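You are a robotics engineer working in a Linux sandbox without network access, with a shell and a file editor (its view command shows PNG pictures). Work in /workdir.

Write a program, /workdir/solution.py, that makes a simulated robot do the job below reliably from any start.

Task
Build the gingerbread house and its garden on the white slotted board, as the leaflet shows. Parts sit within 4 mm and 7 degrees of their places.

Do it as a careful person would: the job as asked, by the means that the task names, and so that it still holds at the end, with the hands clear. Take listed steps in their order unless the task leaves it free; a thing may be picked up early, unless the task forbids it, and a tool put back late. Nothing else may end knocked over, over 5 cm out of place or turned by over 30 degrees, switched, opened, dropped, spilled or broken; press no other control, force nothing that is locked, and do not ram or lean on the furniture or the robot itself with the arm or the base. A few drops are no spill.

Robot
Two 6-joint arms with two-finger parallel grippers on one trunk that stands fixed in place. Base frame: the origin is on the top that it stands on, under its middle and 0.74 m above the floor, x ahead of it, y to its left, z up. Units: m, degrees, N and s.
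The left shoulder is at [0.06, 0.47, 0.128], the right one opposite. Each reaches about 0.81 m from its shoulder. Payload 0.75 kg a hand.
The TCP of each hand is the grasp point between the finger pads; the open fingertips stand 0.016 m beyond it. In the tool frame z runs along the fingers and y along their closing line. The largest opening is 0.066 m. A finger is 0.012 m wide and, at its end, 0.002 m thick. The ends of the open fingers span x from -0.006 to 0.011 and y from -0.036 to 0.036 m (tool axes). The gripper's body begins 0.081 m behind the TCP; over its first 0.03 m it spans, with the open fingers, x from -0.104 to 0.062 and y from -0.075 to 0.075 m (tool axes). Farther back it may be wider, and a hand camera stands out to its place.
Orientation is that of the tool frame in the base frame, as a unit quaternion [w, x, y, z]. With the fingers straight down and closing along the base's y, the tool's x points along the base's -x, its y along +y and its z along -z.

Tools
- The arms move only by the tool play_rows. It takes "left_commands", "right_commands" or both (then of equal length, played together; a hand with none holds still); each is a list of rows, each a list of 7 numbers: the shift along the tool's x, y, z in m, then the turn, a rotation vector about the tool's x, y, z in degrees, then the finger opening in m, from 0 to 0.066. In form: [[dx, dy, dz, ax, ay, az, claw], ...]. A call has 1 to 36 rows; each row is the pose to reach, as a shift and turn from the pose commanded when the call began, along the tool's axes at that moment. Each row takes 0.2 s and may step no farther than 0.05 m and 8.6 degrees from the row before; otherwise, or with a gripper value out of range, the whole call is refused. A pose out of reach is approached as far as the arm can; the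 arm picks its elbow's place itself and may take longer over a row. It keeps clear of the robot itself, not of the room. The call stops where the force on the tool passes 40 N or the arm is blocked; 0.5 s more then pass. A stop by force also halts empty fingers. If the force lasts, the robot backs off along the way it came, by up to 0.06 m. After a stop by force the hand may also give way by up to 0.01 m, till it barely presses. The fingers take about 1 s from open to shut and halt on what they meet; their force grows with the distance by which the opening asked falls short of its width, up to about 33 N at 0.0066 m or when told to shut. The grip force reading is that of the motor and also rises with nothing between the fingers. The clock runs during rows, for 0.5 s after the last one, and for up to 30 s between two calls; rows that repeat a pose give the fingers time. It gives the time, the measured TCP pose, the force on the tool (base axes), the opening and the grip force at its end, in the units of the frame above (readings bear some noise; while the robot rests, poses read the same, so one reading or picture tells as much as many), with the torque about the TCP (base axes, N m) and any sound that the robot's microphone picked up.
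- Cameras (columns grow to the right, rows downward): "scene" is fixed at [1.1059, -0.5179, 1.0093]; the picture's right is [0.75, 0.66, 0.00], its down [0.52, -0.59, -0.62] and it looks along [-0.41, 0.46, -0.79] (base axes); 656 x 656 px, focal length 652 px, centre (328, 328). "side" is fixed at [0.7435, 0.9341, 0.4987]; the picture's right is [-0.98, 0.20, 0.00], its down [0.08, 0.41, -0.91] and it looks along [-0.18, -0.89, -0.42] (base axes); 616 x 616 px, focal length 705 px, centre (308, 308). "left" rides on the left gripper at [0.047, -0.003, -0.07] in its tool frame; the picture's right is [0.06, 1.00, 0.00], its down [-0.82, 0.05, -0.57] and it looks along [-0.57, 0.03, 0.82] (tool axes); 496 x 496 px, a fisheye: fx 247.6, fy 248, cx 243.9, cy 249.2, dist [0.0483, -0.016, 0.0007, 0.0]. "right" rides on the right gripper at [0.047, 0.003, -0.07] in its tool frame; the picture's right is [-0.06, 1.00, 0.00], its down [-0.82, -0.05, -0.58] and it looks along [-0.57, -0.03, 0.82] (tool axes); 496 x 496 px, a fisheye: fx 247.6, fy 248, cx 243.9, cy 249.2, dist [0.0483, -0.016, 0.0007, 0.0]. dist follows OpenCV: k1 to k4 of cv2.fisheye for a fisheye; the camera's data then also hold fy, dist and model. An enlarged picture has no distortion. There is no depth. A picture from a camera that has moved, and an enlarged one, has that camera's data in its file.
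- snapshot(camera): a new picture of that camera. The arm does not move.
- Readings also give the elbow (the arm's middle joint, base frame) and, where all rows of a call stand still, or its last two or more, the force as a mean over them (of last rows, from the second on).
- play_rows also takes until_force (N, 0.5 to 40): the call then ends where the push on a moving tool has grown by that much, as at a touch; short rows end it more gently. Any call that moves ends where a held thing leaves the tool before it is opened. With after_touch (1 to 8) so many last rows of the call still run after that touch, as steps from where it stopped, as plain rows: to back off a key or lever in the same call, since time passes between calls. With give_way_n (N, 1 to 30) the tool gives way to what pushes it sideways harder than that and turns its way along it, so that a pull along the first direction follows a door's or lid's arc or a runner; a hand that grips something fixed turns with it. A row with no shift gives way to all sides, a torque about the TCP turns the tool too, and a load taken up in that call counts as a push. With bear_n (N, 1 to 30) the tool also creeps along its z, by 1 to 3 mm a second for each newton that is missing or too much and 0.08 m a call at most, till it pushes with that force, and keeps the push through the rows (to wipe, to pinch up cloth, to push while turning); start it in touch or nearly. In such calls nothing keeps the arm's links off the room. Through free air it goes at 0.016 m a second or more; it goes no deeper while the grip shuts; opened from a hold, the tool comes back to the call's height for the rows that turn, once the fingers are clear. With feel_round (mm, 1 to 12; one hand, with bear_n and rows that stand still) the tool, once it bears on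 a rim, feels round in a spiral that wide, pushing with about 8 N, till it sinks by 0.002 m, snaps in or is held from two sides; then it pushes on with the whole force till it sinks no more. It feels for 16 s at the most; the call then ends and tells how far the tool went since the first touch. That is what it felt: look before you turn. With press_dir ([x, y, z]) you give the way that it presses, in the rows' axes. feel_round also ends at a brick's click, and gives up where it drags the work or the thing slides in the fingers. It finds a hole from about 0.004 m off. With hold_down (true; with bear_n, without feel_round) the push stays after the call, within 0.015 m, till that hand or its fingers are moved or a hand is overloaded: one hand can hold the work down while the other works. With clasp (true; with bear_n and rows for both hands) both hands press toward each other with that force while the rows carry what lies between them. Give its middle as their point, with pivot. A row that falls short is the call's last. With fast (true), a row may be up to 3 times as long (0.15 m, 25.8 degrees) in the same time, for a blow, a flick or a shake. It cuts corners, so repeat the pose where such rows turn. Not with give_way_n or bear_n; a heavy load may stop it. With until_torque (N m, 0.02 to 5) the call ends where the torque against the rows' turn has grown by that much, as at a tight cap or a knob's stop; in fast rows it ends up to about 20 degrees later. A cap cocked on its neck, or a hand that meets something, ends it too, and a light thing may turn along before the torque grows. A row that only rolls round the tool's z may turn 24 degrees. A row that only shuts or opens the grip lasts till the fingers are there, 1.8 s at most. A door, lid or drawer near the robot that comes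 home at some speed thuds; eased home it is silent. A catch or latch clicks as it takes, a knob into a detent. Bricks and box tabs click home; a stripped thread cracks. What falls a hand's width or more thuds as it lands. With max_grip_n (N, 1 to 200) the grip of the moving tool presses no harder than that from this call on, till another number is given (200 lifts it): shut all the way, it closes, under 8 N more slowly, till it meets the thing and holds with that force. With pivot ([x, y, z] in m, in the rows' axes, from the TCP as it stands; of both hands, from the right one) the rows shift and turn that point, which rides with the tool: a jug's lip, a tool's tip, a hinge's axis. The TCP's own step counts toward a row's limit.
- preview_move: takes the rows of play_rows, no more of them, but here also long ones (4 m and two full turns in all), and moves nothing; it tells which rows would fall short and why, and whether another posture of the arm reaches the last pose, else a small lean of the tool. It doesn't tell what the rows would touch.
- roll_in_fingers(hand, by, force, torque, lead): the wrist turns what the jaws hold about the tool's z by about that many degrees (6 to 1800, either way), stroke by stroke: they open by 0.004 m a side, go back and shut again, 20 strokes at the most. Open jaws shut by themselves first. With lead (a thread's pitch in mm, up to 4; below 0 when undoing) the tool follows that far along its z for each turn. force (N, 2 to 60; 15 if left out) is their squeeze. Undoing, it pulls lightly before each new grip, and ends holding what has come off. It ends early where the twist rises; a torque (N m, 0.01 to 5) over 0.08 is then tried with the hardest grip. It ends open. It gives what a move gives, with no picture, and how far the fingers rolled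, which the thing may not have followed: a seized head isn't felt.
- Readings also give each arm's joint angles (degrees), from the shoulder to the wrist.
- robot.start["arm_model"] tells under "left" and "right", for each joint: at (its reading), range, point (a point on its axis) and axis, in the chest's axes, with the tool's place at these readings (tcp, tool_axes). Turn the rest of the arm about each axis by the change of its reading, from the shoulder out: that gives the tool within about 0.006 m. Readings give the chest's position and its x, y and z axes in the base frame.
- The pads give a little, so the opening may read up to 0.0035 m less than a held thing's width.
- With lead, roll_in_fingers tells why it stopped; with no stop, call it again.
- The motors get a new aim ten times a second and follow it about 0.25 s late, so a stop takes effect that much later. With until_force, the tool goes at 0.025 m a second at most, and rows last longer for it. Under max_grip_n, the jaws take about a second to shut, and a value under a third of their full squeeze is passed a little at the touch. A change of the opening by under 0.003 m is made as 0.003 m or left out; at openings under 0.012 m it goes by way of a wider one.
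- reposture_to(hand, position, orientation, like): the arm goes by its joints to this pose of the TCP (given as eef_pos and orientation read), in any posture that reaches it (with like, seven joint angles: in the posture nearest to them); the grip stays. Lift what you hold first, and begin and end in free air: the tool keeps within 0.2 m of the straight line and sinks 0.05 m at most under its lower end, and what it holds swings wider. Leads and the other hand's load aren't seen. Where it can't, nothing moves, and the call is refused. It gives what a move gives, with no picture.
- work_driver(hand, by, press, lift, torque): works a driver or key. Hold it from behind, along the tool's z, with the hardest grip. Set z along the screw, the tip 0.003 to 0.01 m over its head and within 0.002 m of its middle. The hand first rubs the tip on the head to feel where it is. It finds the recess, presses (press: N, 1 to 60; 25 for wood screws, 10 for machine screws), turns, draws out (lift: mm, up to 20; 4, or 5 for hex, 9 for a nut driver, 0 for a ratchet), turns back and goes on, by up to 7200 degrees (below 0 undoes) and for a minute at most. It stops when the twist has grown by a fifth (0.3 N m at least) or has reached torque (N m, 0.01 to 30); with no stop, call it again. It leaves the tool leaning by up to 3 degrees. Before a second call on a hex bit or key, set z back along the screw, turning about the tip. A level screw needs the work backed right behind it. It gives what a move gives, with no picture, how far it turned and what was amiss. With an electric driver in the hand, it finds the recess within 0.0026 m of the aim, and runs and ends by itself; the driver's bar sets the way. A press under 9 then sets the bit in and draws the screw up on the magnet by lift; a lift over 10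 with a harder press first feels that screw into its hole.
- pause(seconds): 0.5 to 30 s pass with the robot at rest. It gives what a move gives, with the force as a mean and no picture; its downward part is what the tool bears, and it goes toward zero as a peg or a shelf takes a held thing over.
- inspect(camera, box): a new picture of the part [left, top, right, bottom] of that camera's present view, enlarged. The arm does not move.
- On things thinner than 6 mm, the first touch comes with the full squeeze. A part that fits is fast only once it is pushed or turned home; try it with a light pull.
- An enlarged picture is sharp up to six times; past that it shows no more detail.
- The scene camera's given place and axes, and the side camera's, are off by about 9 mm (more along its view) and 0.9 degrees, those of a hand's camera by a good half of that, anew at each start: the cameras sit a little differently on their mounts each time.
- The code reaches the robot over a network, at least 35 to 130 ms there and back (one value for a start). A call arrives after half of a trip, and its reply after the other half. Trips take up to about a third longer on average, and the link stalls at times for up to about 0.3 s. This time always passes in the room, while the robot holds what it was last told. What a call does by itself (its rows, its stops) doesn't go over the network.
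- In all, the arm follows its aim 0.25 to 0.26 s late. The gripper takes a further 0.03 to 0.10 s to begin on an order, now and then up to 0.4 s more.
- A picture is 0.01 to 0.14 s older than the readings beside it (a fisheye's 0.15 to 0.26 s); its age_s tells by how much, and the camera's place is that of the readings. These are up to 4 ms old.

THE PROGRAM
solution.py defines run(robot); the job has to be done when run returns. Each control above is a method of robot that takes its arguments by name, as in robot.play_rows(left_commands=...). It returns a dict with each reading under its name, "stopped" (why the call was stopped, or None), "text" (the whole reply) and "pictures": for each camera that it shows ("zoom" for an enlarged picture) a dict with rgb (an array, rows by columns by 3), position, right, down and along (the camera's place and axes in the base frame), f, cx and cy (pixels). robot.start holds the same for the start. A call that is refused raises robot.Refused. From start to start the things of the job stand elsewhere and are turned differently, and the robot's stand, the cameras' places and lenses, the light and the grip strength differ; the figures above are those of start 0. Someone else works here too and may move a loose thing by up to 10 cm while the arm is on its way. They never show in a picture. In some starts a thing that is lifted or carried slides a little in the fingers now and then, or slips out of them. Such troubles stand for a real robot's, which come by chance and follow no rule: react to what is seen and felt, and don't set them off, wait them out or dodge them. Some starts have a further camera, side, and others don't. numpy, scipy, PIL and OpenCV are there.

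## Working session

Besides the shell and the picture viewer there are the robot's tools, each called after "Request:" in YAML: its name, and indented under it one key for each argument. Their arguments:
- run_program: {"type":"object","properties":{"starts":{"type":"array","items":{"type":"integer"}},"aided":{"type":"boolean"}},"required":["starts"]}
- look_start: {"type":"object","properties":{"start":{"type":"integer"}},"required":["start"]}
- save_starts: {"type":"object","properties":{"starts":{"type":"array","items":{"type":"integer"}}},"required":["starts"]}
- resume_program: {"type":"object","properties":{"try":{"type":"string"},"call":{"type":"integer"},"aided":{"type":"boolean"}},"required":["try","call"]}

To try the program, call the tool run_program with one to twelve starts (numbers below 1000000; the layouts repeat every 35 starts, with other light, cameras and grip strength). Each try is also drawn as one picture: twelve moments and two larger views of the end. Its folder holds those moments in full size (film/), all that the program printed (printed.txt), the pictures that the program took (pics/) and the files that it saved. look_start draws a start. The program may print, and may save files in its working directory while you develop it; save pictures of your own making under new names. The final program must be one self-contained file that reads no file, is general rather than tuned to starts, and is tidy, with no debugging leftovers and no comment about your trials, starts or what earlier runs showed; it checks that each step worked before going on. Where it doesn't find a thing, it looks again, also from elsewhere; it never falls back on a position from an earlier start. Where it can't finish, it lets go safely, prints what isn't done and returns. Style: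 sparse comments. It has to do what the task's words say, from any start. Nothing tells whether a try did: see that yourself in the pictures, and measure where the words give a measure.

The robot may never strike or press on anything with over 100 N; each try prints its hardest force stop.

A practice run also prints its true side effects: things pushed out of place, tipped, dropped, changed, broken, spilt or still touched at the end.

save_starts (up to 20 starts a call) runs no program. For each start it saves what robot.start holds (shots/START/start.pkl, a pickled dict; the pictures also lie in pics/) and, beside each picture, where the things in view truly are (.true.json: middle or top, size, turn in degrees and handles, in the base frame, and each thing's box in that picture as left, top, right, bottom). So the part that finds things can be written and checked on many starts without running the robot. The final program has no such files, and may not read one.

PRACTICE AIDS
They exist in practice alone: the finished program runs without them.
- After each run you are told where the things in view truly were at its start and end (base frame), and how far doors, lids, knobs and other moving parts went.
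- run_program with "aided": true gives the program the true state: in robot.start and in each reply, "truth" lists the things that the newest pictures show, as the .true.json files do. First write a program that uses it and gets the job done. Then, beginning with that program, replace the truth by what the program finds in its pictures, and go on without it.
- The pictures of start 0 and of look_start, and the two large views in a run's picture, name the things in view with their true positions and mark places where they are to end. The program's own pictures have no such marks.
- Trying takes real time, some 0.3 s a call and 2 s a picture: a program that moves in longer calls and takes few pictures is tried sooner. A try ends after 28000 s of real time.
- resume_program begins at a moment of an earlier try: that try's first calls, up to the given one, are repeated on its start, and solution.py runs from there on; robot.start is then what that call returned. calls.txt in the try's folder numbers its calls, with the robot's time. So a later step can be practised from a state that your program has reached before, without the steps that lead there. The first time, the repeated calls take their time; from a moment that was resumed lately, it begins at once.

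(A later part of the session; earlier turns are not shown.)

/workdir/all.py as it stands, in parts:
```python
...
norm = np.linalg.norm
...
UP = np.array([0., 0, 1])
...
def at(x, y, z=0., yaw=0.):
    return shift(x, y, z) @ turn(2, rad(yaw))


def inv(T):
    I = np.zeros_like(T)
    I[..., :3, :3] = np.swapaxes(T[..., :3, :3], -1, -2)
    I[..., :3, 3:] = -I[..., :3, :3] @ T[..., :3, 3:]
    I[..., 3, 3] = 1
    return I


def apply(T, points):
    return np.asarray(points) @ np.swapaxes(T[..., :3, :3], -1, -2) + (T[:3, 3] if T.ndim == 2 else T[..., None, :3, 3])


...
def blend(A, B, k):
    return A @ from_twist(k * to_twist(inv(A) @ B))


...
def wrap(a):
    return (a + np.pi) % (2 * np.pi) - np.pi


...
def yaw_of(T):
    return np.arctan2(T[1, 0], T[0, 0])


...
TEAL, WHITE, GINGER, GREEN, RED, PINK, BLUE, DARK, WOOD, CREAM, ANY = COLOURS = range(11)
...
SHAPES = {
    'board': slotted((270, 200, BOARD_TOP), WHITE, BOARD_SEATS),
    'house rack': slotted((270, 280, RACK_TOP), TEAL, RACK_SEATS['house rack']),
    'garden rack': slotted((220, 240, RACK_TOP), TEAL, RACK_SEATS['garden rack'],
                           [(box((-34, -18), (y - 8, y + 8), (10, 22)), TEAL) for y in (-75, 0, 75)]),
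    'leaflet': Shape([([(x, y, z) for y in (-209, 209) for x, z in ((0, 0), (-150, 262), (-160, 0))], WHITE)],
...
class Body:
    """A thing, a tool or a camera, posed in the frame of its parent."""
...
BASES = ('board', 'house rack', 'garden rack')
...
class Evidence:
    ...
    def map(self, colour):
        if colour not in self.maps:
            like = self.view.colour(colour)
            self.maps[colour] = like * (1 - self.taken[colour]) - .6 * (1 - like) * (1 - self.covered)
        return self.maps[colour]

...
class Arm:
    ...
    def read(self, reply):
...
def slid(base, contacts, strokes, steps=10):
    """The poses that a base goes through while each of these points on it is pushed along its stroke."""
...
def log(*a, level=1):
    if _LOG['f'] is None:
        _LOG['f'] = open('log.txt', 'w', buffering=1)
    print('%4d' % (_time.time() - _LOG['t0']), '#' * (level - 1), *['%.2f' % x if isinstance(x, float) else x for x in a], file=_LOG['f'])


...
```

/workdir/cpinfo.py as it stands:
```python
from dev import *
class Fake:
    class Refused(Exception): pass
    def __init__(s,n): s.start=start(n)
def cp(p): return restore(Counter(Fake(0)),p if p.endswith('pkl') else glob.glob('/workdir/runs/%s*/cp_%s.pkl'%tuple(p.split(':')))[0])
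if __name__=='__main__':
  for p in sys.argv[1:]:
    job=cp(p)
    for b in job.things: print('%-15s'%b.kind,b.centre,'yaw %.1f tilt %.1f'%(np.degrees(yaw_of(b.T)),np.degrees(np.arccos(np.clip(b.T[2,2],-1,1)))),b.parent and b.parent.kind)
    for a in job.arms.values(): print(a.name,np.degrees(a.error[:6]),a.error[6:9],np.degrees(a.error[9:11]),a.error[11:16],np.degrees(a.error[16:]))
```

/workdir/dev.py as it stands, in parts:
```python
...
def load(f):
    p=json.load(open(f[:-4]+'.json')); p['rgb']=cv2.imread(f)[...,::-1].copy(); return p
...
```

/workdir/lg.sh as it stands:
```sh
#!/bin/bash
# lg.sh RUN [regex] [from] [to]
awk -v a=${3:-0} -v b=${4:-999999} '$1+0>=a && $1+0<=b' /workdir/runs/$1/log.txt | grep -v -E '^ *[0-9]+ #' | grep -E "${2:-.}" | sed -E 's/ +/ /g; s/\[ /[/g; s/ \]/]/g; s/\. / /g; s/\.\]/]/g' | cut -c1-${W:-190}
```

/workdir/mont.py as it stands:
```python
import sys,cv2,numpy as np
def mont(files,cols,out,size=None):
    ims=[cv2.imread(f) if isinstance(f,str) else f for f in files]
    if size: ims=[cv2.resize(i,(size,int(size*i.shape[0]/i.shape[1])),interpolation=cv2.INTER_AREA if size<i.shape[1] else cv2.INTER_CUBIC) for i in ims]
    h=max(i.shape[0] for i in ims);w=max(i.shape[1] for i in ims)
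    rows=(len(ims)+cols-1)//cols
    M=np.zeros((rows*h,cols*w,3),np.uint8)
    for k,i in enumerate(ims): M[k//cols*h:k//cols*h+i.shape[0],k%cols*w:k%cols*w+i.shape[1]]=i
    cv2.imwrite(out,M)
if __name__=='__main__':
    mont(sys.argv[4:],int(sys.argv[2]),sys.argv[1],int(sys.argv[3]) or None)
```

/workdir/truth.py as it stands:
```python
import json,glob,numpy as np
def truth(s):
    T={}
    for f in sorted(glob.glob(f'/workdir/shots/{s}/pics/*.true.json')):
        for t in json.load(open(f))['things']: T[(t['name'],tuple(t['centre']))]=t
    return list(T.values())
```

View /workdir/v/a.png

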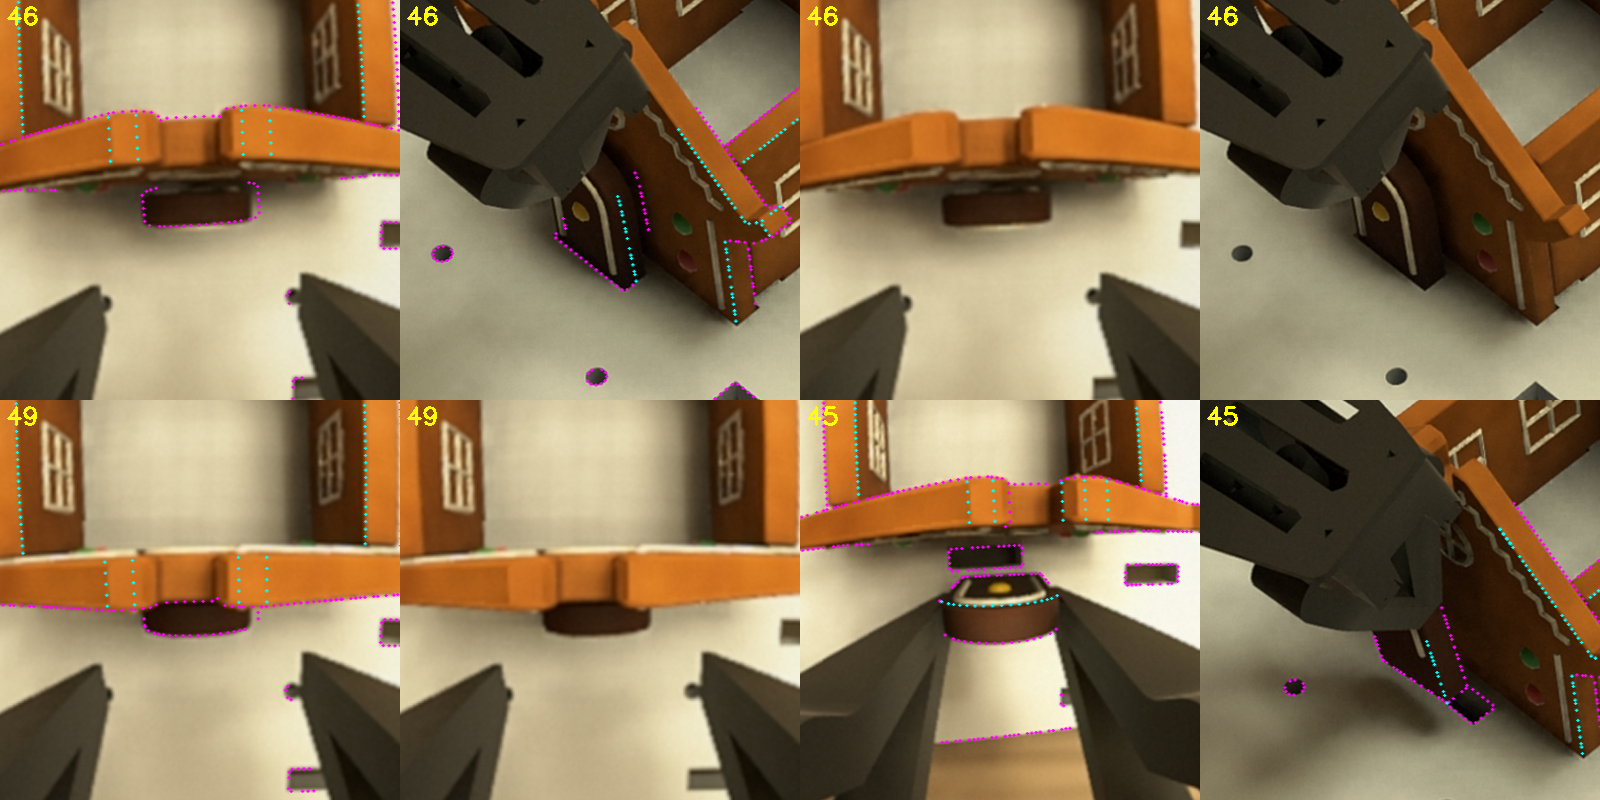

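```bash
cd /workdir && cat > map.py <<'E'
# map.py run:cp ... : plan views
from cpinfo import *
ims=[]
for s in sys.argv[1:]:
    job=cp(s); im=np.full((1400,620,3),255,np.uint8)
    def P(p): return np.c_[(p[:,0]-130),(700-p[:,1])]
    for b in job.things+job.lost:
        for pts,c in b.shape.pieces:
            h=cv2.convexHull(P(apply(b.T,pts)).round().astype(np.int32))
            col={TEAL:(200,200,120),WHITE:(170,170,170),GINGER:(30,90,160),GREEN:(0,160,0),RED:(0,0,220),BLUE:(220,80,0),PINK:(200,150,255)}.get(c,(90,90,90))
            if b.kind in BASES+('leaflet',) or b in job.lost: cv2.polylines(im,[h],True,col,2)
            else: cv2.fillConvexPoly(im,h,col)
    for y in range(-600,700,100): cv2.putText(im,str(y),(0,705-y),0,.6,(0,0,0),1)
    for x in range(200,800,100): cv2.putText(im,str(x),(x-150,1390),0,.6,(0,0,0),1)
    cv2.putText(im,s,(8,30),0,1,(0,0,0),2); ims.append(im)
cv2.imwrite('v/a.png',cv2.resize(np.hstack(ims),None,fx=.6,fy=.6,interpolation=cv2.INTER_AREA))
E
python3 map.py 019_start145:trouble563 019_start145:trouble473 019_start144:trouble489 019_start160:trouble162; ./lg.sh 019_start160 'PUSH|bench|FETCH|pushed' ; ./lg.sh 019_start145 'PUSH|bench' | cut -c1-110
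```

```text
 146 bench right 2.73 [470 -190 0 -0 -0 -166.9]
 166 bench left 3.33 [490.3 170 0 -0 -0 -166.9]
 368 PUSH garden rack [518.2 316.4 0 0 0 -7.6] to [466.6 445.9 0 0 0 -2.2] 2.01 ('left', array([77., -120]), array([22.9, -27.6, -174]), array([-39.41, 133.68]))
 385 pushed [-39.41 133.68] [-41.53 132.01 -1.15] [7.3, -8.1, -2.5]
 417 PUSH garden rack [508.1 439.3 0 0 0 3.3] to [466.6 445.9 0 0 0 -2.2] 1.60 ('left', array([110., -60]), array([0., 0., 90]), array([-48.17, -2.78]))
 429 pushed [-48.17 -2.78] [-50.97 -5.17 0.25] [14.2, -1.7, -1.0]
 437 PUSH house rack [509.8 -265.9 0 0 0 -2.6] to [465 -485.9 0 0 0 -0.8] 2.74 ('right', array([13.5, 140]), array([17.9, -14.9, -2.4]), array([-22.63, -109.98]))
 457 pushed [-22.63 -109.98] [-29.31 -99.55 0.54] [6.2, 14.5, -2.1]
 467 PUSH house rack [505.3 -366.1 0 0 0 -1.7] to [465 -485.9 0 0 0 -0.8] 0.76 ('right', array([40.5, 140]), array([17.9, -14.9, -2.4]), array([-42.56, -119.02]))
 483 pushed [-42.56 -119.02] [-45.51 -110.6 1.21] [7.4, 11.3, -2.8]
 492 PUSH board [511.2 23.5 0 -0 -0 -166.9] to [470 -190 0 -0 -0 -166.9] 3.31 ('left', array([-40.5, -100]), array([0., -45., 0]), array([-41.21, -213.52]))
 511 pushed [-41.21 -213.52] [-45.23 -213.67 -2.35] [-9.9, 15.7, 1.3]
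 525 PUSH board [543.7 -171.5 0 -0 -0 -163.4] to [470 -190 0 -0 -0 -166.9] inf []
 525 CHECKPOINT bench_right call 154 cpu 95 robot t 328.40
 525 PUSH board [543.7 -171.5 0 -0 -0 -163.4] to [470 -190 0 -0 -0 -166.9] inf []
 530 FETCH wall 10.52 inf [24 -0 31] tilt 50.00
 608 PUSH board [543.4 -171.4 0 -0 -0 -163.5] to [470 -190 0 -0 -0 -166.9] inf []
 609 FETCH wall inf inf [-36 0 66] tilt 50.00
 624 PUSH board [543.5 -171.1 0 -0 -0 -163.5] to [470 -190 0 -0 -0 -166.9] inf []
 625 FETCH wall inf inf [-36 0 66] tilt 50.00
 634 PUSH board [543.4 -171 0 -0 -0 -163.5] to [470 -190 0 -0 -0 -166.9] inf []
 634 FETCH wall inf inf [-36 0 66] tilt 50.00
 152 bench right 2.76 [437.5 -170 0 0 0 89.9]
 196 bench left 2.91 [457.7 210 0 0 0 89.9]
 305 PUSH garden rack [522.4 333.2 0 0 0 -0.2] to [465 493.2 0 0 0 -0] 1.74 ('left', array([44., -120]), array
 339 PUSH garden rack [512.3 489.5 0 0 0 1.9] to [465 493.2 0 0 0 -0] 2.77 ('left', array([110., -36]), array(
 403 PUSH house rack [507.6 -264.7 0 0 0 4.5] to [465 -473.2 0 0 0 1.4] 3.30 ('right', array([40.5, 140]), arr
 434 PUSH house rack [483.9 -466.7 0 0 0 7.5] to [465 -473.2 0 0 0 1.4] 3.43 ('right', array([135., -28]), arr
 454 PUSH board [531.8 43.1 0 0 0 89.6] to [437.5 -170 0 0 0 89.9] 1.11 ('left', array([135., -60]), array([17
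 477 PUSH board [509.1 -55.2 0 0 0 85.3] to [437.5 -170 0 0 0 89.9] 3.90 ('left', array([135., -60]), array([1
 499 PUSH board [475 -168.4 0 0 0 81.1] to [437.5 -170 0 0 0 89.9] 2.75 ('right', array([67.5, -100]), array([
 521 PUSH board [449 -168.5 0 0 0 85.5] to [437.5 -170 0 0 0 89.9] 2.24 ('right', array([94.5, -100]), array([
 538 CHECKPOINT bench_right call 177 cpu 92 robot t 373.40
1088 PUSH board [443.1 -169.3 0 0 0 87] to [457.7 210 0 0 0 89.9] 1.01 ('right', array([-135., 0]), array([0.,
1168 PUSH board [443.7 12.9 0 0 0 92] to [457.7 210 0 0 0 89.9] 2.43 ('right', array([-135., 20]), array([0., 
1206 PUSH board [435.8 199.5 0 0 0 95.6] to [457.7 210 0 0 0 89.9] inf []
1206 CHECKPOINT bench_left call 397 cpu 145 robot t 801.50
```

View /workdir/v/a.png

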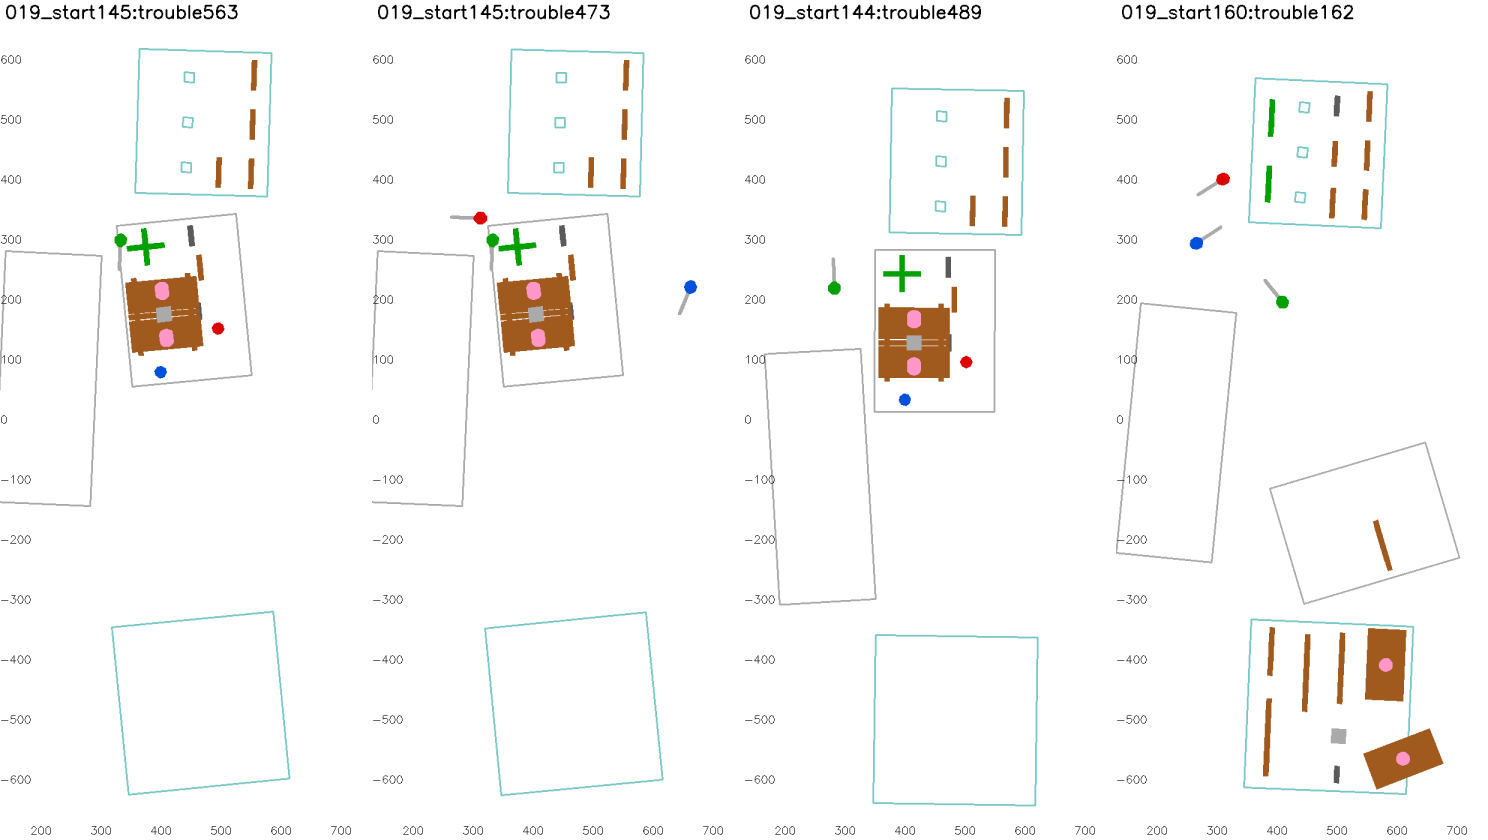

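```bash
cd /workdir && cat > t31.py <<'E'
from dev import *
import re
rows=[]
for f in sorted(glob.glob('runs/01[679]_*/log.txt')):
    L=open(f).read().split('\n')
    for i,l in enumerate(L):
        m=re.match(r' *\d+ +PUSH (board|house rack|garden rack) \[(.*?)\] to .*\(\'(\w+)\', array\(\[(.*?)\]\), array\(\[(.*?)\]\), array\(\[(.*?)\]\)',l)
        if not m: continue
        j=next((j for j in range(i+1,len(L)) if ' pushed ' in L[j] or 'PUSH' in L[j] or 'TROUBLE' in L[j]),None)
        if j is None or 'pushed' not in L[j]: continue
        o=next(l for l in L[j:] if 'observe' in l); n=int(o.split('rec')[-1])
        d=pickle.load(open(f[:-7]+'rec%03d.pkl'%n,'rb')); after=[T for k,T in d['things'] if k==m[1]][0]
        v=np.array(m[2].split(),float); before=at(v[0],v[1],0,v[5]); c=np.r_[eval(m[4]),0]; half=SHAPES[m[1]].high
        k=0 if abs(abs(c[0])-half[0])<.1 else 1; nrm=np.zeros(3); nrm[k]=-np.sign(c[k]); t=np.cross(UP,nrm)
        gone=np.array(re.findall(r'\[(.*?)\]',L[j])[1].split(),float); gone[2]=0
        tip=apply(before,c)+gone; slip=(apply(inv(after),tip)-c)
        Rm=blend(before,after,.5)[:3,:3]; mv=apply(after,c)-apply(before,c)
        sl=np.degrees(np.arctan2(gone@Rm@t,gone@Rm@nrm)); ac=np.degrees(np.arctan2(mv@Rm@t,mv@Rm@nrm))
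        pred=slid(Body(m[1],before),apply(before,c)[None,:2],gone[None,:2])[0,-1]
        rows.append((abs(sl),f[5:17],m[1][:5],m[3][0],'len %d slant %.0f actual %.0f slip %.0f pen %.0f'%(norm(gone),sl,ac,slip@t,slip@nrm),'tool',np.round(eval(m[5])).astype(int),'dyaw %.0f pred %.0f'%(np.degrees(wrap(yaw_of(after)-yaw_of(before))),np.degrees(wrap(yaw_of(pred)-yaw_of(before))))))
rows=[r for r in rows if int(r[4].split()[1])>70]
for r in sorted(rows,key=lambda r:-r[0])[:44]: print(*r[2:])
E
python3 t31.py | sed -E 's/ +/ /g'
```

```text
board r len 144 slant -34 actual -8 slip -64 pen -4 tool [-47 0 174] dyaw -0 pred 9
board l len 164 slant 33 actual 6 slip 75 pen -0 tool [ 0 -15 0] dyaw -0 pred -7
board l len 218 slant -27 actual -7 slip -74 pen -2 tool [ 0 -45 0] dyaw 3 pred 4
house r len 185 slant -27 actual -25 slip -6 pen 4 tool [ 39 16 -91] dyaw 1 pred -3
garde l len 171 slant 25 actual 24 slip 4 pen 0 tool [ 0 28 178] dyaw -1 pred 0
garde l len 160 slant 25 actual 0 slip 66 pen 0 tool [ 23 -28 -174] dyaw 8 pred 0
board l len 130 slant -25 actual -5 slip -44 pen -1 tool [-66 -25 158] dyaw -4 pred 2
board l len 127 slant -24 actual -5 slip -42 pen -3 tool [ 17 -45 -7] dyaw -4 pred 1
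garde l len 83 slant 24 actual -8 slip 36 pen 55 tool [-24 0 178] dyaw 1 pred 0
board l len 190 slant 24 actual 6 slip 59 pen -1 tool [-47 0 174] dyaw -3 pred -6
board r len 122 slant -23 actual -2 slip -43 pen -17 tool [ 0 -30 0] dyaw -1 pred 5
house r len 164 slant -23 actual -22 slip -5 pen 4 tool [ 26 2 -91] dyaw 6 pred 6
garde l len 183 slant 23 actual 17 slip 22 pen 3 tool [ 0 28 178] dyaw -2 pred -2
board l len 136 slant -23 actual 4 slip -61 pen -1 tool [-47 0 174] dyaw -8 pred -1
house r len 158 slant -22 actual -5 slip -47 pen 2 tool [ 18 -15 -2] dyaw -3 pred -1
board l len 203 slant -22 actual -13 slip -31 pen -3 tool [ 0 -45 0] dyaw -0 pred -2
board l len 163 slant -22 actual -5 slip -48 pen -5 tool [ 18 -30 -5] dyaw -7 pred -1
garde l len 168 slant 21 actual 1 slip 58 pen -0 tool [-18 -15 2] dyaw 2 pred -2
house r len 167 slant -21 actual -19 slip -4 pen -1 tool [ 18 -15 -2] dyaw 4 pred 2
board l len 124 slant -21 actual -16 slip -10 pen -0 tool [ 18 -30 -5] dyaw -2 pred 1
garde l len 182 slant 21 actual 2 slip 59 pen 0 tool [ 23 -28 -174] dyaw 2 pred -2
board l len 189 slant -20 actual -7 slip -42 pen -2 tool [-45 -26 167] dyaw -5 pred -1
house r len 119 slant -20 actual -8 slip -26 pen -1 tool [ 18 -15 -2] dyaw -1 pred 2
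board l len 107 slant -20 actual -5 slip -29 pen -2 tool [ 18 -15 -2] dyaw -4 pred -1
garde l len 130 slant 20 actual -8 slip 62 pen 1 tool [-35 -14 5] dyaw 10 pred 2
house r len 185 slant -20 actual -20 slip -1 pen 3 tool [ 14 -14 89] dyaw 7 pred 4
board l len 132 slant -20 actual 7 slip -62 pen -0 tool [-45 -26 167] dyaw -6 pred 2
garde l len 72 slant 20 actual 19 slip 3 pen 5 tool [ 24 0 178] dyaw -11 pred -11
garde l len 138 slant 20 actual -3 slip 54 pen -1 tool [ 23 -28 -174] dyaw 11 pred 5
board l len 205 slant -20 actual -10 slip -34 pen -2 tool [-45 -26 167] dyaw -2 pred 0
board l len 101 slant -19 actual 1 slip -34 pen -1 tool [-23 -28 174] dyaw -6 pred -1
house r len 131 slant -19 actual -18 slip -2 pen 2 tool [ 26 2 -91] dyaw 3 pred 1
garde l len 156 slant 18 actual 1 slip 46 pen -1 tool [-24 0 178] dyaw 2 pred -2
house r len 206 slant -18 actual -17 slip -2 pen 2 tool [18 0 0] dyaw 3 pred 0
board l len 109 slant -17 actual -11 slip -13 pen 0 tool [-47 0 174] dyaw -4 pred -1
board l len 164 slant -17 actual -16 slip -1 pen -3 tool [ 0 -45 0] dyaw 0 pred 0
garde l len 156 slant 17 actual -2 slip 51 pen 0 tool [-18 -15 2] dyaw 5 pred 1
board r len 197 slant -17 actual -7 slip -34 pen -1 tool [-18 -30 5] dyaw 9 pred 4
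garde l len 161 slant 16 actual -1 slip 48 pen -1 tool [ 23 -28 -174] dyaw 6 pred 1
garde l len 192 slant 15 actual 1 slip 46 pen 1 tool [-18 -15 2] dyaw 1 pred -0
house r len 191 slant -15 actual -15 slip -2 pen 3 tool [ 26 2 -91] dyaw 4 pred -3
house r len 204 slant -15 actual -15 slip -1 pen 2 tool [ 26 2 -91] dyaw 3 pred -3
board l len 161 slant -15 actual 1 slip -45 pen -1 tool [-23 -28 174] dyaw -9 pred -1
garde l len 196 slant 15 actual 4 slip 40 pen 42 tool [-24 0 178] dyaw 1 pred 0
```

```bash
cd /workdir && ls && wc -l src/*
```

```text
all.py
armdata.pkl
build.py
colours.npy
cpinfo.py
cps
crop.py
dev.py
e1.py
e2.py
e3.py
e4.py
ed.py
feas.py
fric.pkl
geo1
geo2
geo3
handeye.pkl
lagfit.py
lf.sh
lg.sh
lib0.py
log.txt
map.py
mock.py
mont.py
p.py
pics
rect.py
rect2.py
rect3.py
runs
shots
show.py
sim.py
simall.sh
solution.py
src
src_bak1
src_bak2
src_bak3
start0
t1.py
t10.py
t11.py
t12.py
t13.py
t14.py
t15.py
t16.py
t17.py
t18.py
t19.py
t2.py
t20.py
t21.py
t22.py
t23.py
t24.py
t25.py
t26.py
t27.py
t28.py
t29.py
t3.py
t30.py
t31.py
t4.py
t5.py
t6.py
t7.py
t8.py
t9.py
top.py
truth.py
v
world0.pkl
world10.pkl
world3.pkl
world7.pkl
x1.py
x2.py
x3.py
x4.py
   339 src/a_geom.py
   352 src/b_vision.py
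   143 src/c_find.py
   265 src/d_arm.py
   184 src/e_plan.py
   298 src/f_world.py
   297 src/g_hands.py
   189 src/h_push.py
   152 src/i_job.py
    93 src/z_debug.txt
  2312 total
```

```bash
cd /workdir && cat src/a_geom.py
```

```text
"""Builds the gingerbread house and its garden. Lengths are in mm, angles in radians."""
import functools
import itertools

import cv2
import numpy as np
from scipy.spatial import ConvexHull
from scipy.spatial.transform import Rotation

cv2.setNumThreads(1)
norm = np.linalg.norm
rad = np.radians
DEG = np.pi / 180
UP = np.array([0., 0, 1])


# ---------------------------------------------------------------- poses

def turn(axis, angle):
    i, j = ((1, 2), (2, 0), (0, 1))[axis]
    T = np.zeros(np.shape(angle) + (4, 4))
    T[..., axis, axis] = T[..., 3, 3] = 1
    T[..., i, i] = T[..., j, j] = np.cos(angle)
    T[..., j, i] = np.sin(angle)
    T[..., i, j] = -T[..., j, i]
    return T


def shift(x=0., y=0., z=0.):
    T = np.eye(4)
    T[:3, 3] = x, y, z
    return T


def at(x, y, z=0., yaw=0.):
    return shift(x, y, z) @ turn(2, rad(yaw))


def inv(T):
    I = np.zeros_like(T)
    I[..., :3, :3] = np.swapaxes(T[..., :3, :3], -1, -2)
    I[..., :3, 3:] = -I[..., :3, :3] @ T[..., :3, 3:]
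    I[..., 3, 3] = 1
    return I


def apply(T, points):
    return np.asarray(points) @ np.swapaxes(T[..., :3, :3], -1, -2) + (T[:3, 3] if T.ndim == 2 else T[..., None, :3, 3])


def from_twist(v):
    T = shift(*v[:3])
    T[:3, :3] = Rotation.from_rotvec(v[3:]).as_matrix()
    return T


def to_twist(T):
    return np.r_[T[:3, 3], Rotation.from_matrix(T[:3, :3]).as_rotvec()]


def about(point, T):
    return shift(*point) @ T @ shift(*-np.asarray(point, float))


def blend(A, B, k):
    return A @ from_twist(k * to_twist(inv(A) @ B))


def apart(A, B):
    v = to_twist(inv(A) @ B)
    return norm(v[:3]), norm(v[3:])


def unit(v):
    return v / np.maximum(norm(v, axis=-1, keepdims=True), 1e-12)


def wrap(a):
    return (a + np.pi) % (2 * np.pi) - np.pi


def spread(*sigma):
    """The covariance of a pose from its six deviations in mm and degrees."""
    return np.diag(np.square(np.multiply(sigma, [1, 1, 1, DEG, DEG, DEG])))


def adjoint(T):
    R = T[:3, :3]
    return np.block([[R, np.cross(T[:3, 3], R.T).T], [np.zeros((3, 3)), R]])


def yaw_of(T):
    return np.arctan2(T[1, 0], T[0, 0])


# ---------------------------------------------------------------- shapes

TEAL, WHITE, GINGER, GREEN, RED, PINK, BLUE, DARK, WOOD, CREAM, ANY = COLOURS = range(11)


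class Shape:
    """A union of convex pieces, each given as (corner points, colour), with samples along its edges."""

    def __init__(self, pieces, rims=(), ball=None, step=1.5, bevel=1., grain=4.):
        self.ball, self.bevel = ball, bevel
        self.pieces = [(np.array(p, float), ball[2] if c is None else c) for p, c in pieces]
        planes, edges = [], []
        for points, colour in pieces:
            faces, lines = self.facets(np.array(points, float))
            planes.append(faces)
            edges += [(*line, colour, False) for line in lines if colour is not None]
        for outline, z, colour in rims:
            for a, b in zip(outline, np.roll(outline, -1, 0)):
                edges.append((np.r_[a, z], np.r_[b, z], UP, unit(np.r_[a[1] - b[1], b[0] - a[0], 0]), colour, True))
        self.faces = [faces.astype(np.float32) for faces in planes]
        self.planes = np.vstack(self.faces)
        self.first = np.cumsum([0] + [len(p) for p in planes[:-1]])
        self.corners = np.vstack([p for p, _ in pieces]).astype(float)
        self.low, self.high = self.corners.min(0), self.corners.max(0)
        self.centre = (self.low + self.high) / 2
        self.radius = norm(self.corners - self.centre, axis=1).max()
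        rows = []
        for a, b, n1, n2, colour, rim in edges:
            n = max(1, round(norm(b - a) / step))
            line = np.r_[unit(b - a), n1, n2, colour, rim, norm(b - a) / n]
            rows.append(np.c_[a + np.outer((np.arange(n) + .5) / n, b - a), np.tile(line, (n, 1))])
        rows = np.vstack(rows)
        p, n1, n2 = rows[:, :3], rows[:, 6:9], rows[:, 9:12]
        buried = np.min([self.distance(p + .3 * unit(d)) for d in (n1 + n2, n1 - n2, n2 - n1)], 0) < 0
        self.edges = rows[~buried | (rows[:, 13] > 0)]
        cloud = np.vstack([self.corners, self.edges[self.edges[:, 13] == 0, :3]])
        self.cloud = cloud[np.unique(np.floor(cloud / grain + .31), axis=0, return_index=True)[1]]

    @staticmethod
    def facets(points):
        hull = ConvexHull(points)
        eq = hull.equations
        lines = []
        for i, neighbours in enumerate(hull.neighbors):
            for k, j in enumerate(neighbours):
                if i < j and eq[i, :3] @ eq[j, :3] < .9995:
                    a, b = points[np.delete(hull.simplices[i], k)]
                    lines.append((a, b, eq[i, :3], eq[j, :3]))
        return eq[np.unique(eq.round(3) + 0., axis=0, return_index=True)[1]], lines

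    @functools.lru_cache(None)
    def skin(self, count):
        """Samples of the surface: point, normal, colour and area."""
        rows = []
        for points, colour in self.pieces:
            hull = ConvexHull(points)
            for t, eq in zip(points[hull.simplices], hull.equations):
                rows.append(np.r_[t.ravel(), eq[:3], colour, norm(np.cross(t[1] - t[0], t[2] - t[0])) / 2])
        rows, i = np.array(rows), np.arange(count) + .5
        area = np.cumsum(rows[:, 13])
        rows = rows[np.searchsorted(area, i / count * area[-1])]
        a, b = i * .754878 % 1, i * .56984 % 1
        weights = np.c_[np.minimum(a, b), np.abs(a - b), 1 - np.maximum(a, b)]
        p = np.einsum('nk,nki->ni', weights, rows[:, :9].reshape(-1, 3, 3))
        return np.c_[p, rows[:, 9:13], np.full(count, area[-1] / count)][self.distance(p + .3 * rows[:, 9:12]) > 0]

    def heights(self, points):
        return points.astype(np.float32) @ self.planes[:, :3].T + self.planes[:, 3]

    def distance(self, points):
        p = np.ones((4, points.size // 3), np.float32)
        p[:3] = points.reshape(-1, 3).T
        return functools.reduce(np.minimum, [(faces @ p).max(0) for faces in self.faces]).reshape(points.shape[:-1])

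    def entry(self, points, eye, margin=0.):
        """For each piece, how far along the way from each point to the eye it is left (-1 if missed)."""
        b = self.heights(points) - margin
        slope = self.heights(eye) - margin - b
        t = -b / np.where(np.abs(slope) < 1e-6, 1e-6, slope)
        enter = np.maximum.reduceat(np.where(slope <= -1e-6, t, 0), self.first, axis=1)
        leave = np.minimum.reduceat(np.where(slope > -1e-6, t, 1), self.first, axis=1)
        return np.where(np.maximum(enter, 0) < np.minimum(leave, 1), leave, -1)


def box(x, y, z):
    return list(itertools.product(*[(-v, v) if np.isscalar(v) else v for v in (x, y, z)]))


def arc(radius, z, first=-90, last=90):
    return [(radius * np.cos(a), z + radius * np.sin(a)) for a in rad(np.arange(first, last + 1, 15))]


def rod(radius, z0, z1):
    return [(x, y, z) for x, y in arc(radius, 0, 0, 345) for z in (z0, z1)]


def plate(colour, whole, paired=()):
    """An 8 mm biscuit from half outlines (x, z) that span its middle or stand on both sides of it."""
    pieces = [[(s * x, y, z) for x, z in half for s in (-1, 1) for y in (-4, 4)] for half in whole]
    pieces += [[(s * x, y, z) for x, z in half for y in (-4, 4)] for half in paired for s in (-1, 1)]
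    return Shape([(p, colour) for p in pieces])


def lollipop(colour):
    ring = [(np.cos(a), np.sin(a)) for a in rad(np.arange(0, 360, 45))]
    ball = [(BALL * np.cos(e) * x, BALL * np.cos(e) * y, STICK + BALL * np.sin(e))
            for e in rad([-68, -23, 23, 68]) for x, y in ring]
    return Shape([(rod(1.2, 0, 1) + rod(2.5, 2, STICK), WHITE), (ball, None)], ball=(np.array([0, 0, STICK]), BALL, colour))


def slotted(size, colour, seats, extra=()):
    rims = []
    for kind, T in seats:
        half = TAB.get(kind, 0) + .3
        if kind in TAB:
            rims.append((apply(T, [(-half, -4.3, 0), (half, -4.3, 0), (half, 4.3, 0), (-half, 4.3, 0)])[:, :2],
                         size[2], colour))
        elif not extra:
            rims.append((T[:2, 3] + np.array(arc(2.8, 0, 0, 345))[::2], size[2], colour))
    return Shape([(box(size[0] / 2, size[1] / 2, (5.5, size[2])), colour), *extra], rims, step=2., bevel=0., grain=8.)


BALL, STICK = 11., 51.5
LOLLIPOPS = {'blue lollipop': BLUE, 'red lollipop': RED, 'green lollipop': GREEN}
TAB = {'wall': 30, 'gable': 45, 'door': 14, 'ridge': 59, 'notched tree': 15, 'pointed tree': 15,
       'snowman': 13, 'man': 13, 'fence': 25}
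BOARD_TOP, RACK_TOP, FLOOR = 20., 14., 6.
HOUSE = at(-20, 35, FLOOR, 90)
ROOF = turn(0, rad(40)) @ shift(0, 32, 0)

# The leaflet's steps in order: each part and its place on the board.
STEPS = [
    ('wall', at(-59, 35, FLOOR, 90)), ('wall', at(19, 35, FLOOR, 90)),
    ('gable', at(-20, 80, FLOOR)), ('gable', at(-20, -10, FLOOR)),
    ('door', at(-20, -22.7, FLOOR)),
    ('roof', HOUSE @ shift(0, -55, 66.5) @ ROOF), ('roof', HOUSE @ at(0, 55, 66.5, 180) @ ROOF),
    ('ridge', HOUSE @ shift(z=86)), ('chimney', HOUSE @ shift(z=115)),
    ('notched tree', at(95, 55, FLOOR)), ('pointed tree', at(95, 55, BOARD_TOP, 90)),
    ('snowman', at(106, -22, FLOOR)), ('man', at(52, -32, FLOOR)),
    ('blue lollipop', at(-115, 50, FLOOR)), ('red lollipop', at(-52, -52, FLOOR)),
    ('green lollipop', at(10, -52, FLOOR)),
    ('fence', at(-123, -45, FLOOR, 90)), ('fence', at(-90, -84, FLOOR)),
    ('fence', at(35, -84, FLOOR)), ('fence', at(98, -84, FLOOR))]
BUILDING, GARDEN = range(9), range(9, 20)
BOARD_SEATS = [(k, T) for k, T in STEPS if T[2, 3] == FLOOR]
RACK_SEATS = {
    'house rack': [(k, at(x, y, 5, 90)) for k, x, y in (
        ('wall', -40, -88), ('wall', -100, 88), ('gable', -40, 55), ('gable', -100, -55),
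        ('door', 18, -112), ('ridge', 18, 65))],
    'garden rack': [(k, at(x, y, 5, 90)) for k, x, y in (
        ('notched tree', -80, -55), ('pointed tree', -80, 55), ('fence', 28, -82), ('man', 28, 0),
        ('snowman', 28, 80), ('fence', 82, -82), ('fence', 82, 0), ('fence', 82, 82),
        ('green lollipop', -26, -75), ('blue lollipop', -26, 0), ('red lollipop', -26, 75))]}

SHAPES = {
    'board': slotted((270, 200, BOARD_TOP), WHITE, BOARD_SEATS),
    'house rack': slotted((270, 280, RACK_TOP), TEAL, RACK_SEATS['house rack']),
    'garden rack': slotted((220, 240, RACK_TOP), TEAL, RACK_SEATS['garden rack'],
                           [(box((-34, -18), (y - 8, y + 8), (10, 22)), TEAL) for y in (-75, 0, 75)]),
    'leaflet': Shape([([(x, y, z) for y in (-209, 209) for x, z in ((0, 0), (-150, 262), (-160, 0))], WHITE)],
                     step=3., bevel=0., grain=12.),
    'wall': plate(GINGER, [[(30, 0), (30, 20)], [(40, 14.3), (40, 72)]]),
    'gable': plate(GINGER, [[(45, 0), (45, 60)], [(45, 50.3), (57.3, 59.7), (55, 66.5), (22.2, 94)]],
                   [[(4.5, 90), (4.5, 100), (7.5, 103), (11.5, 103), (27, 90)],
                    [(57.3, 59.7), (64.5, 68.8), (60.7, 72), (51.5, 63.1)]]),
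    'door': plate(DARK, [[(14, 0)] + arc(14, 44, 0)]),
    'ridge': plate(GINGER, [[(59, 6.3), (59, 38)], [(38, 0), (40, 2), (40, 10)]],
                   [[(52, 0), (50, 2), (50, 10), (59, 10), (59, 0)],
                    [(12.5, 30), (12.5, 40), (14.5, 42), (59, 42), (59, 30)]]),
    'notched tree': plate(GREEN, [[(15, 0), (15, 30)], [(30.5, 22), (17.3, 48.3)]],
                          [[(4.5, 44), (25.5, 44), (14, 65.7), (4.5, 65.7)],
                           [(4.5, 60), (18.5, 65.7), (8.5, 83.5), (6.5, 83.5), (4.5, 81.5)]]),
    'pointed tree': plate(GREEN, [[(23.1, 35.3), (14.3, 52.5)], [(18.5, 52.5), (0, 82)]],
                          [[(6.5, 0), (4.5, 2), (4.5, 12), (15, 12), (15, 0)],
                           [(4.5, 8.5), (31, 8.5), (17.1, 35.3), (4.5, 35.3)],
                           [(4.5, 30.7), (25.5, 30.7), (20.7, 40), (4.5, 40)]]),
    'snowman': plate(CREAM, [[(13, 0), (13, 20)], arc(17, 29), arc(11, 53)]),
    'man': plate(GINGER, [[(13, 0), (13, 17), (8, 31)], [(8, 25), (8, 50)], [(8, 37.5), (19, 40), (21, 44), (19.5, 48), (8, 48.5)], arc(9.2, 57)]),
    'fence': plate(GINGER, [[(25, 0), (25, 36.5)]],
                   [[(x - 6.25, 36.5), (x, 43), (x + 6.25, 36.5), (x, 30)] for x in (6.25, 18.75)]),
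    'roof': Shape([(box(59, 31.5, (0, 6)), GINGER), (rod(11, 4, 23.4), PINK)]),
    'chimney': Shape([(box(11, 11, (9, 28)), RED), (box(11, (4.5, 11), (0, 12)), RED),
                      (box(11, (-11, -4.5), (0, 12)), RED), (box(12, 12, (28, 33)), WHITE)]),
    **{kind: lollipop(colour) for kind, colour in LOLLIPOPS.items()}}


def section(x0, x1, y0, y1, z):
    return box((x0, x1), (y0, y1), (z,))


# The gripper in its tool frame; the finger is the one on the +y side, shut.
KNUCKLE = section(-16.8, 17.3, 4.5, 20.6, -28)
FINGER_TIP = section(-1.2, 8.5, .1, 1.8, 15.5) + KNUCKLE
FINGER_ROOT = KNUCKLE + section(-21, 29, 6.2, 26, -44) + section(-24, 29, 7.7, 26, -58) + section(-16, 24, 8, 26, -78)
FINGERS = [Shape([(np.array(p) * [1, side, 1], DARK) for p in (FINGER_TIP, FINGER_ROOT)], bevel=0.) for side in (1, -1)]
TIPS = [Shape([(np.array(FINGER_TIP) * [1, side, 1], DARK)], step=.7, bevel=0.) for side in (1, -1)]
for tip in TIPS:
    tip.edges = tip.edges[tip.edges[:, 2] > -24]
PALM = [Shape([(box(*size), DARK)], step=8., grain=8.) for size in (
    ((46, 66), 8, (-88, -66)), ((-14, 26), 75, (-105, -73)), ((-28, 37), 27, (-215, -88)),
    ((-104, -50), 24, (-140, -92)), ((-50, -28), 15, (-135, -110)))]
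LINKS = [Shape([(box(*size), DARK)], step=15., grain=15.) for size in (((-80, 25), 40, (0, 330)), (28, 35, (-20, 310)))]
PAD = np.array([3.7, 0, 12])
SIGHT = unit(PAD - [47, 0, -70])


class Body:
    """A thing, a tool or a camera, posed in the frame of its parent."""

    def __init__(self, kind, T, parent=None, shape=None):
        self.kind, self.parent, self.shape = kind, parent, shape or SHAPES.get(kind)
        self.pivot = np.zeros(3) if self.shape is None else self.shape.centre
        self.T, self.cov, self.margin = T, np.zeros((6, 6)), .5

    @property
    def T(self):
        return self.rel if self.parent is None else self.parent.T @ self.rel

    @T.setter
    def T(self, T):
        self.rel = T if self.parent is None else inv(self.parent.T) @ T

    @property
    def centre(self):
        return apply(self.T, self.shape.centre)

    def attach(self, parent):
        T, self.parent = self.T, parent
        self.T = T

    def doubt(self, *sigma, frame=None):
        A = np.eye(6) if frame is None else adjoint(inv(self.T @ shift(*self.pivot)) @ frame)
        self.cov = self.cov + A @ spread(*sigma) @ A.T

    def frozen(self):
        twin = Body(self.kind, self.T, None, self.shape)
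        twin.margin = self.margin
        return twin

    def line(self):
        return [self] + ([] if self.parent is None else self.parent.line())

    def distance(self, points):
        return self.shape.distance(apply(inv(self.T), points))
```

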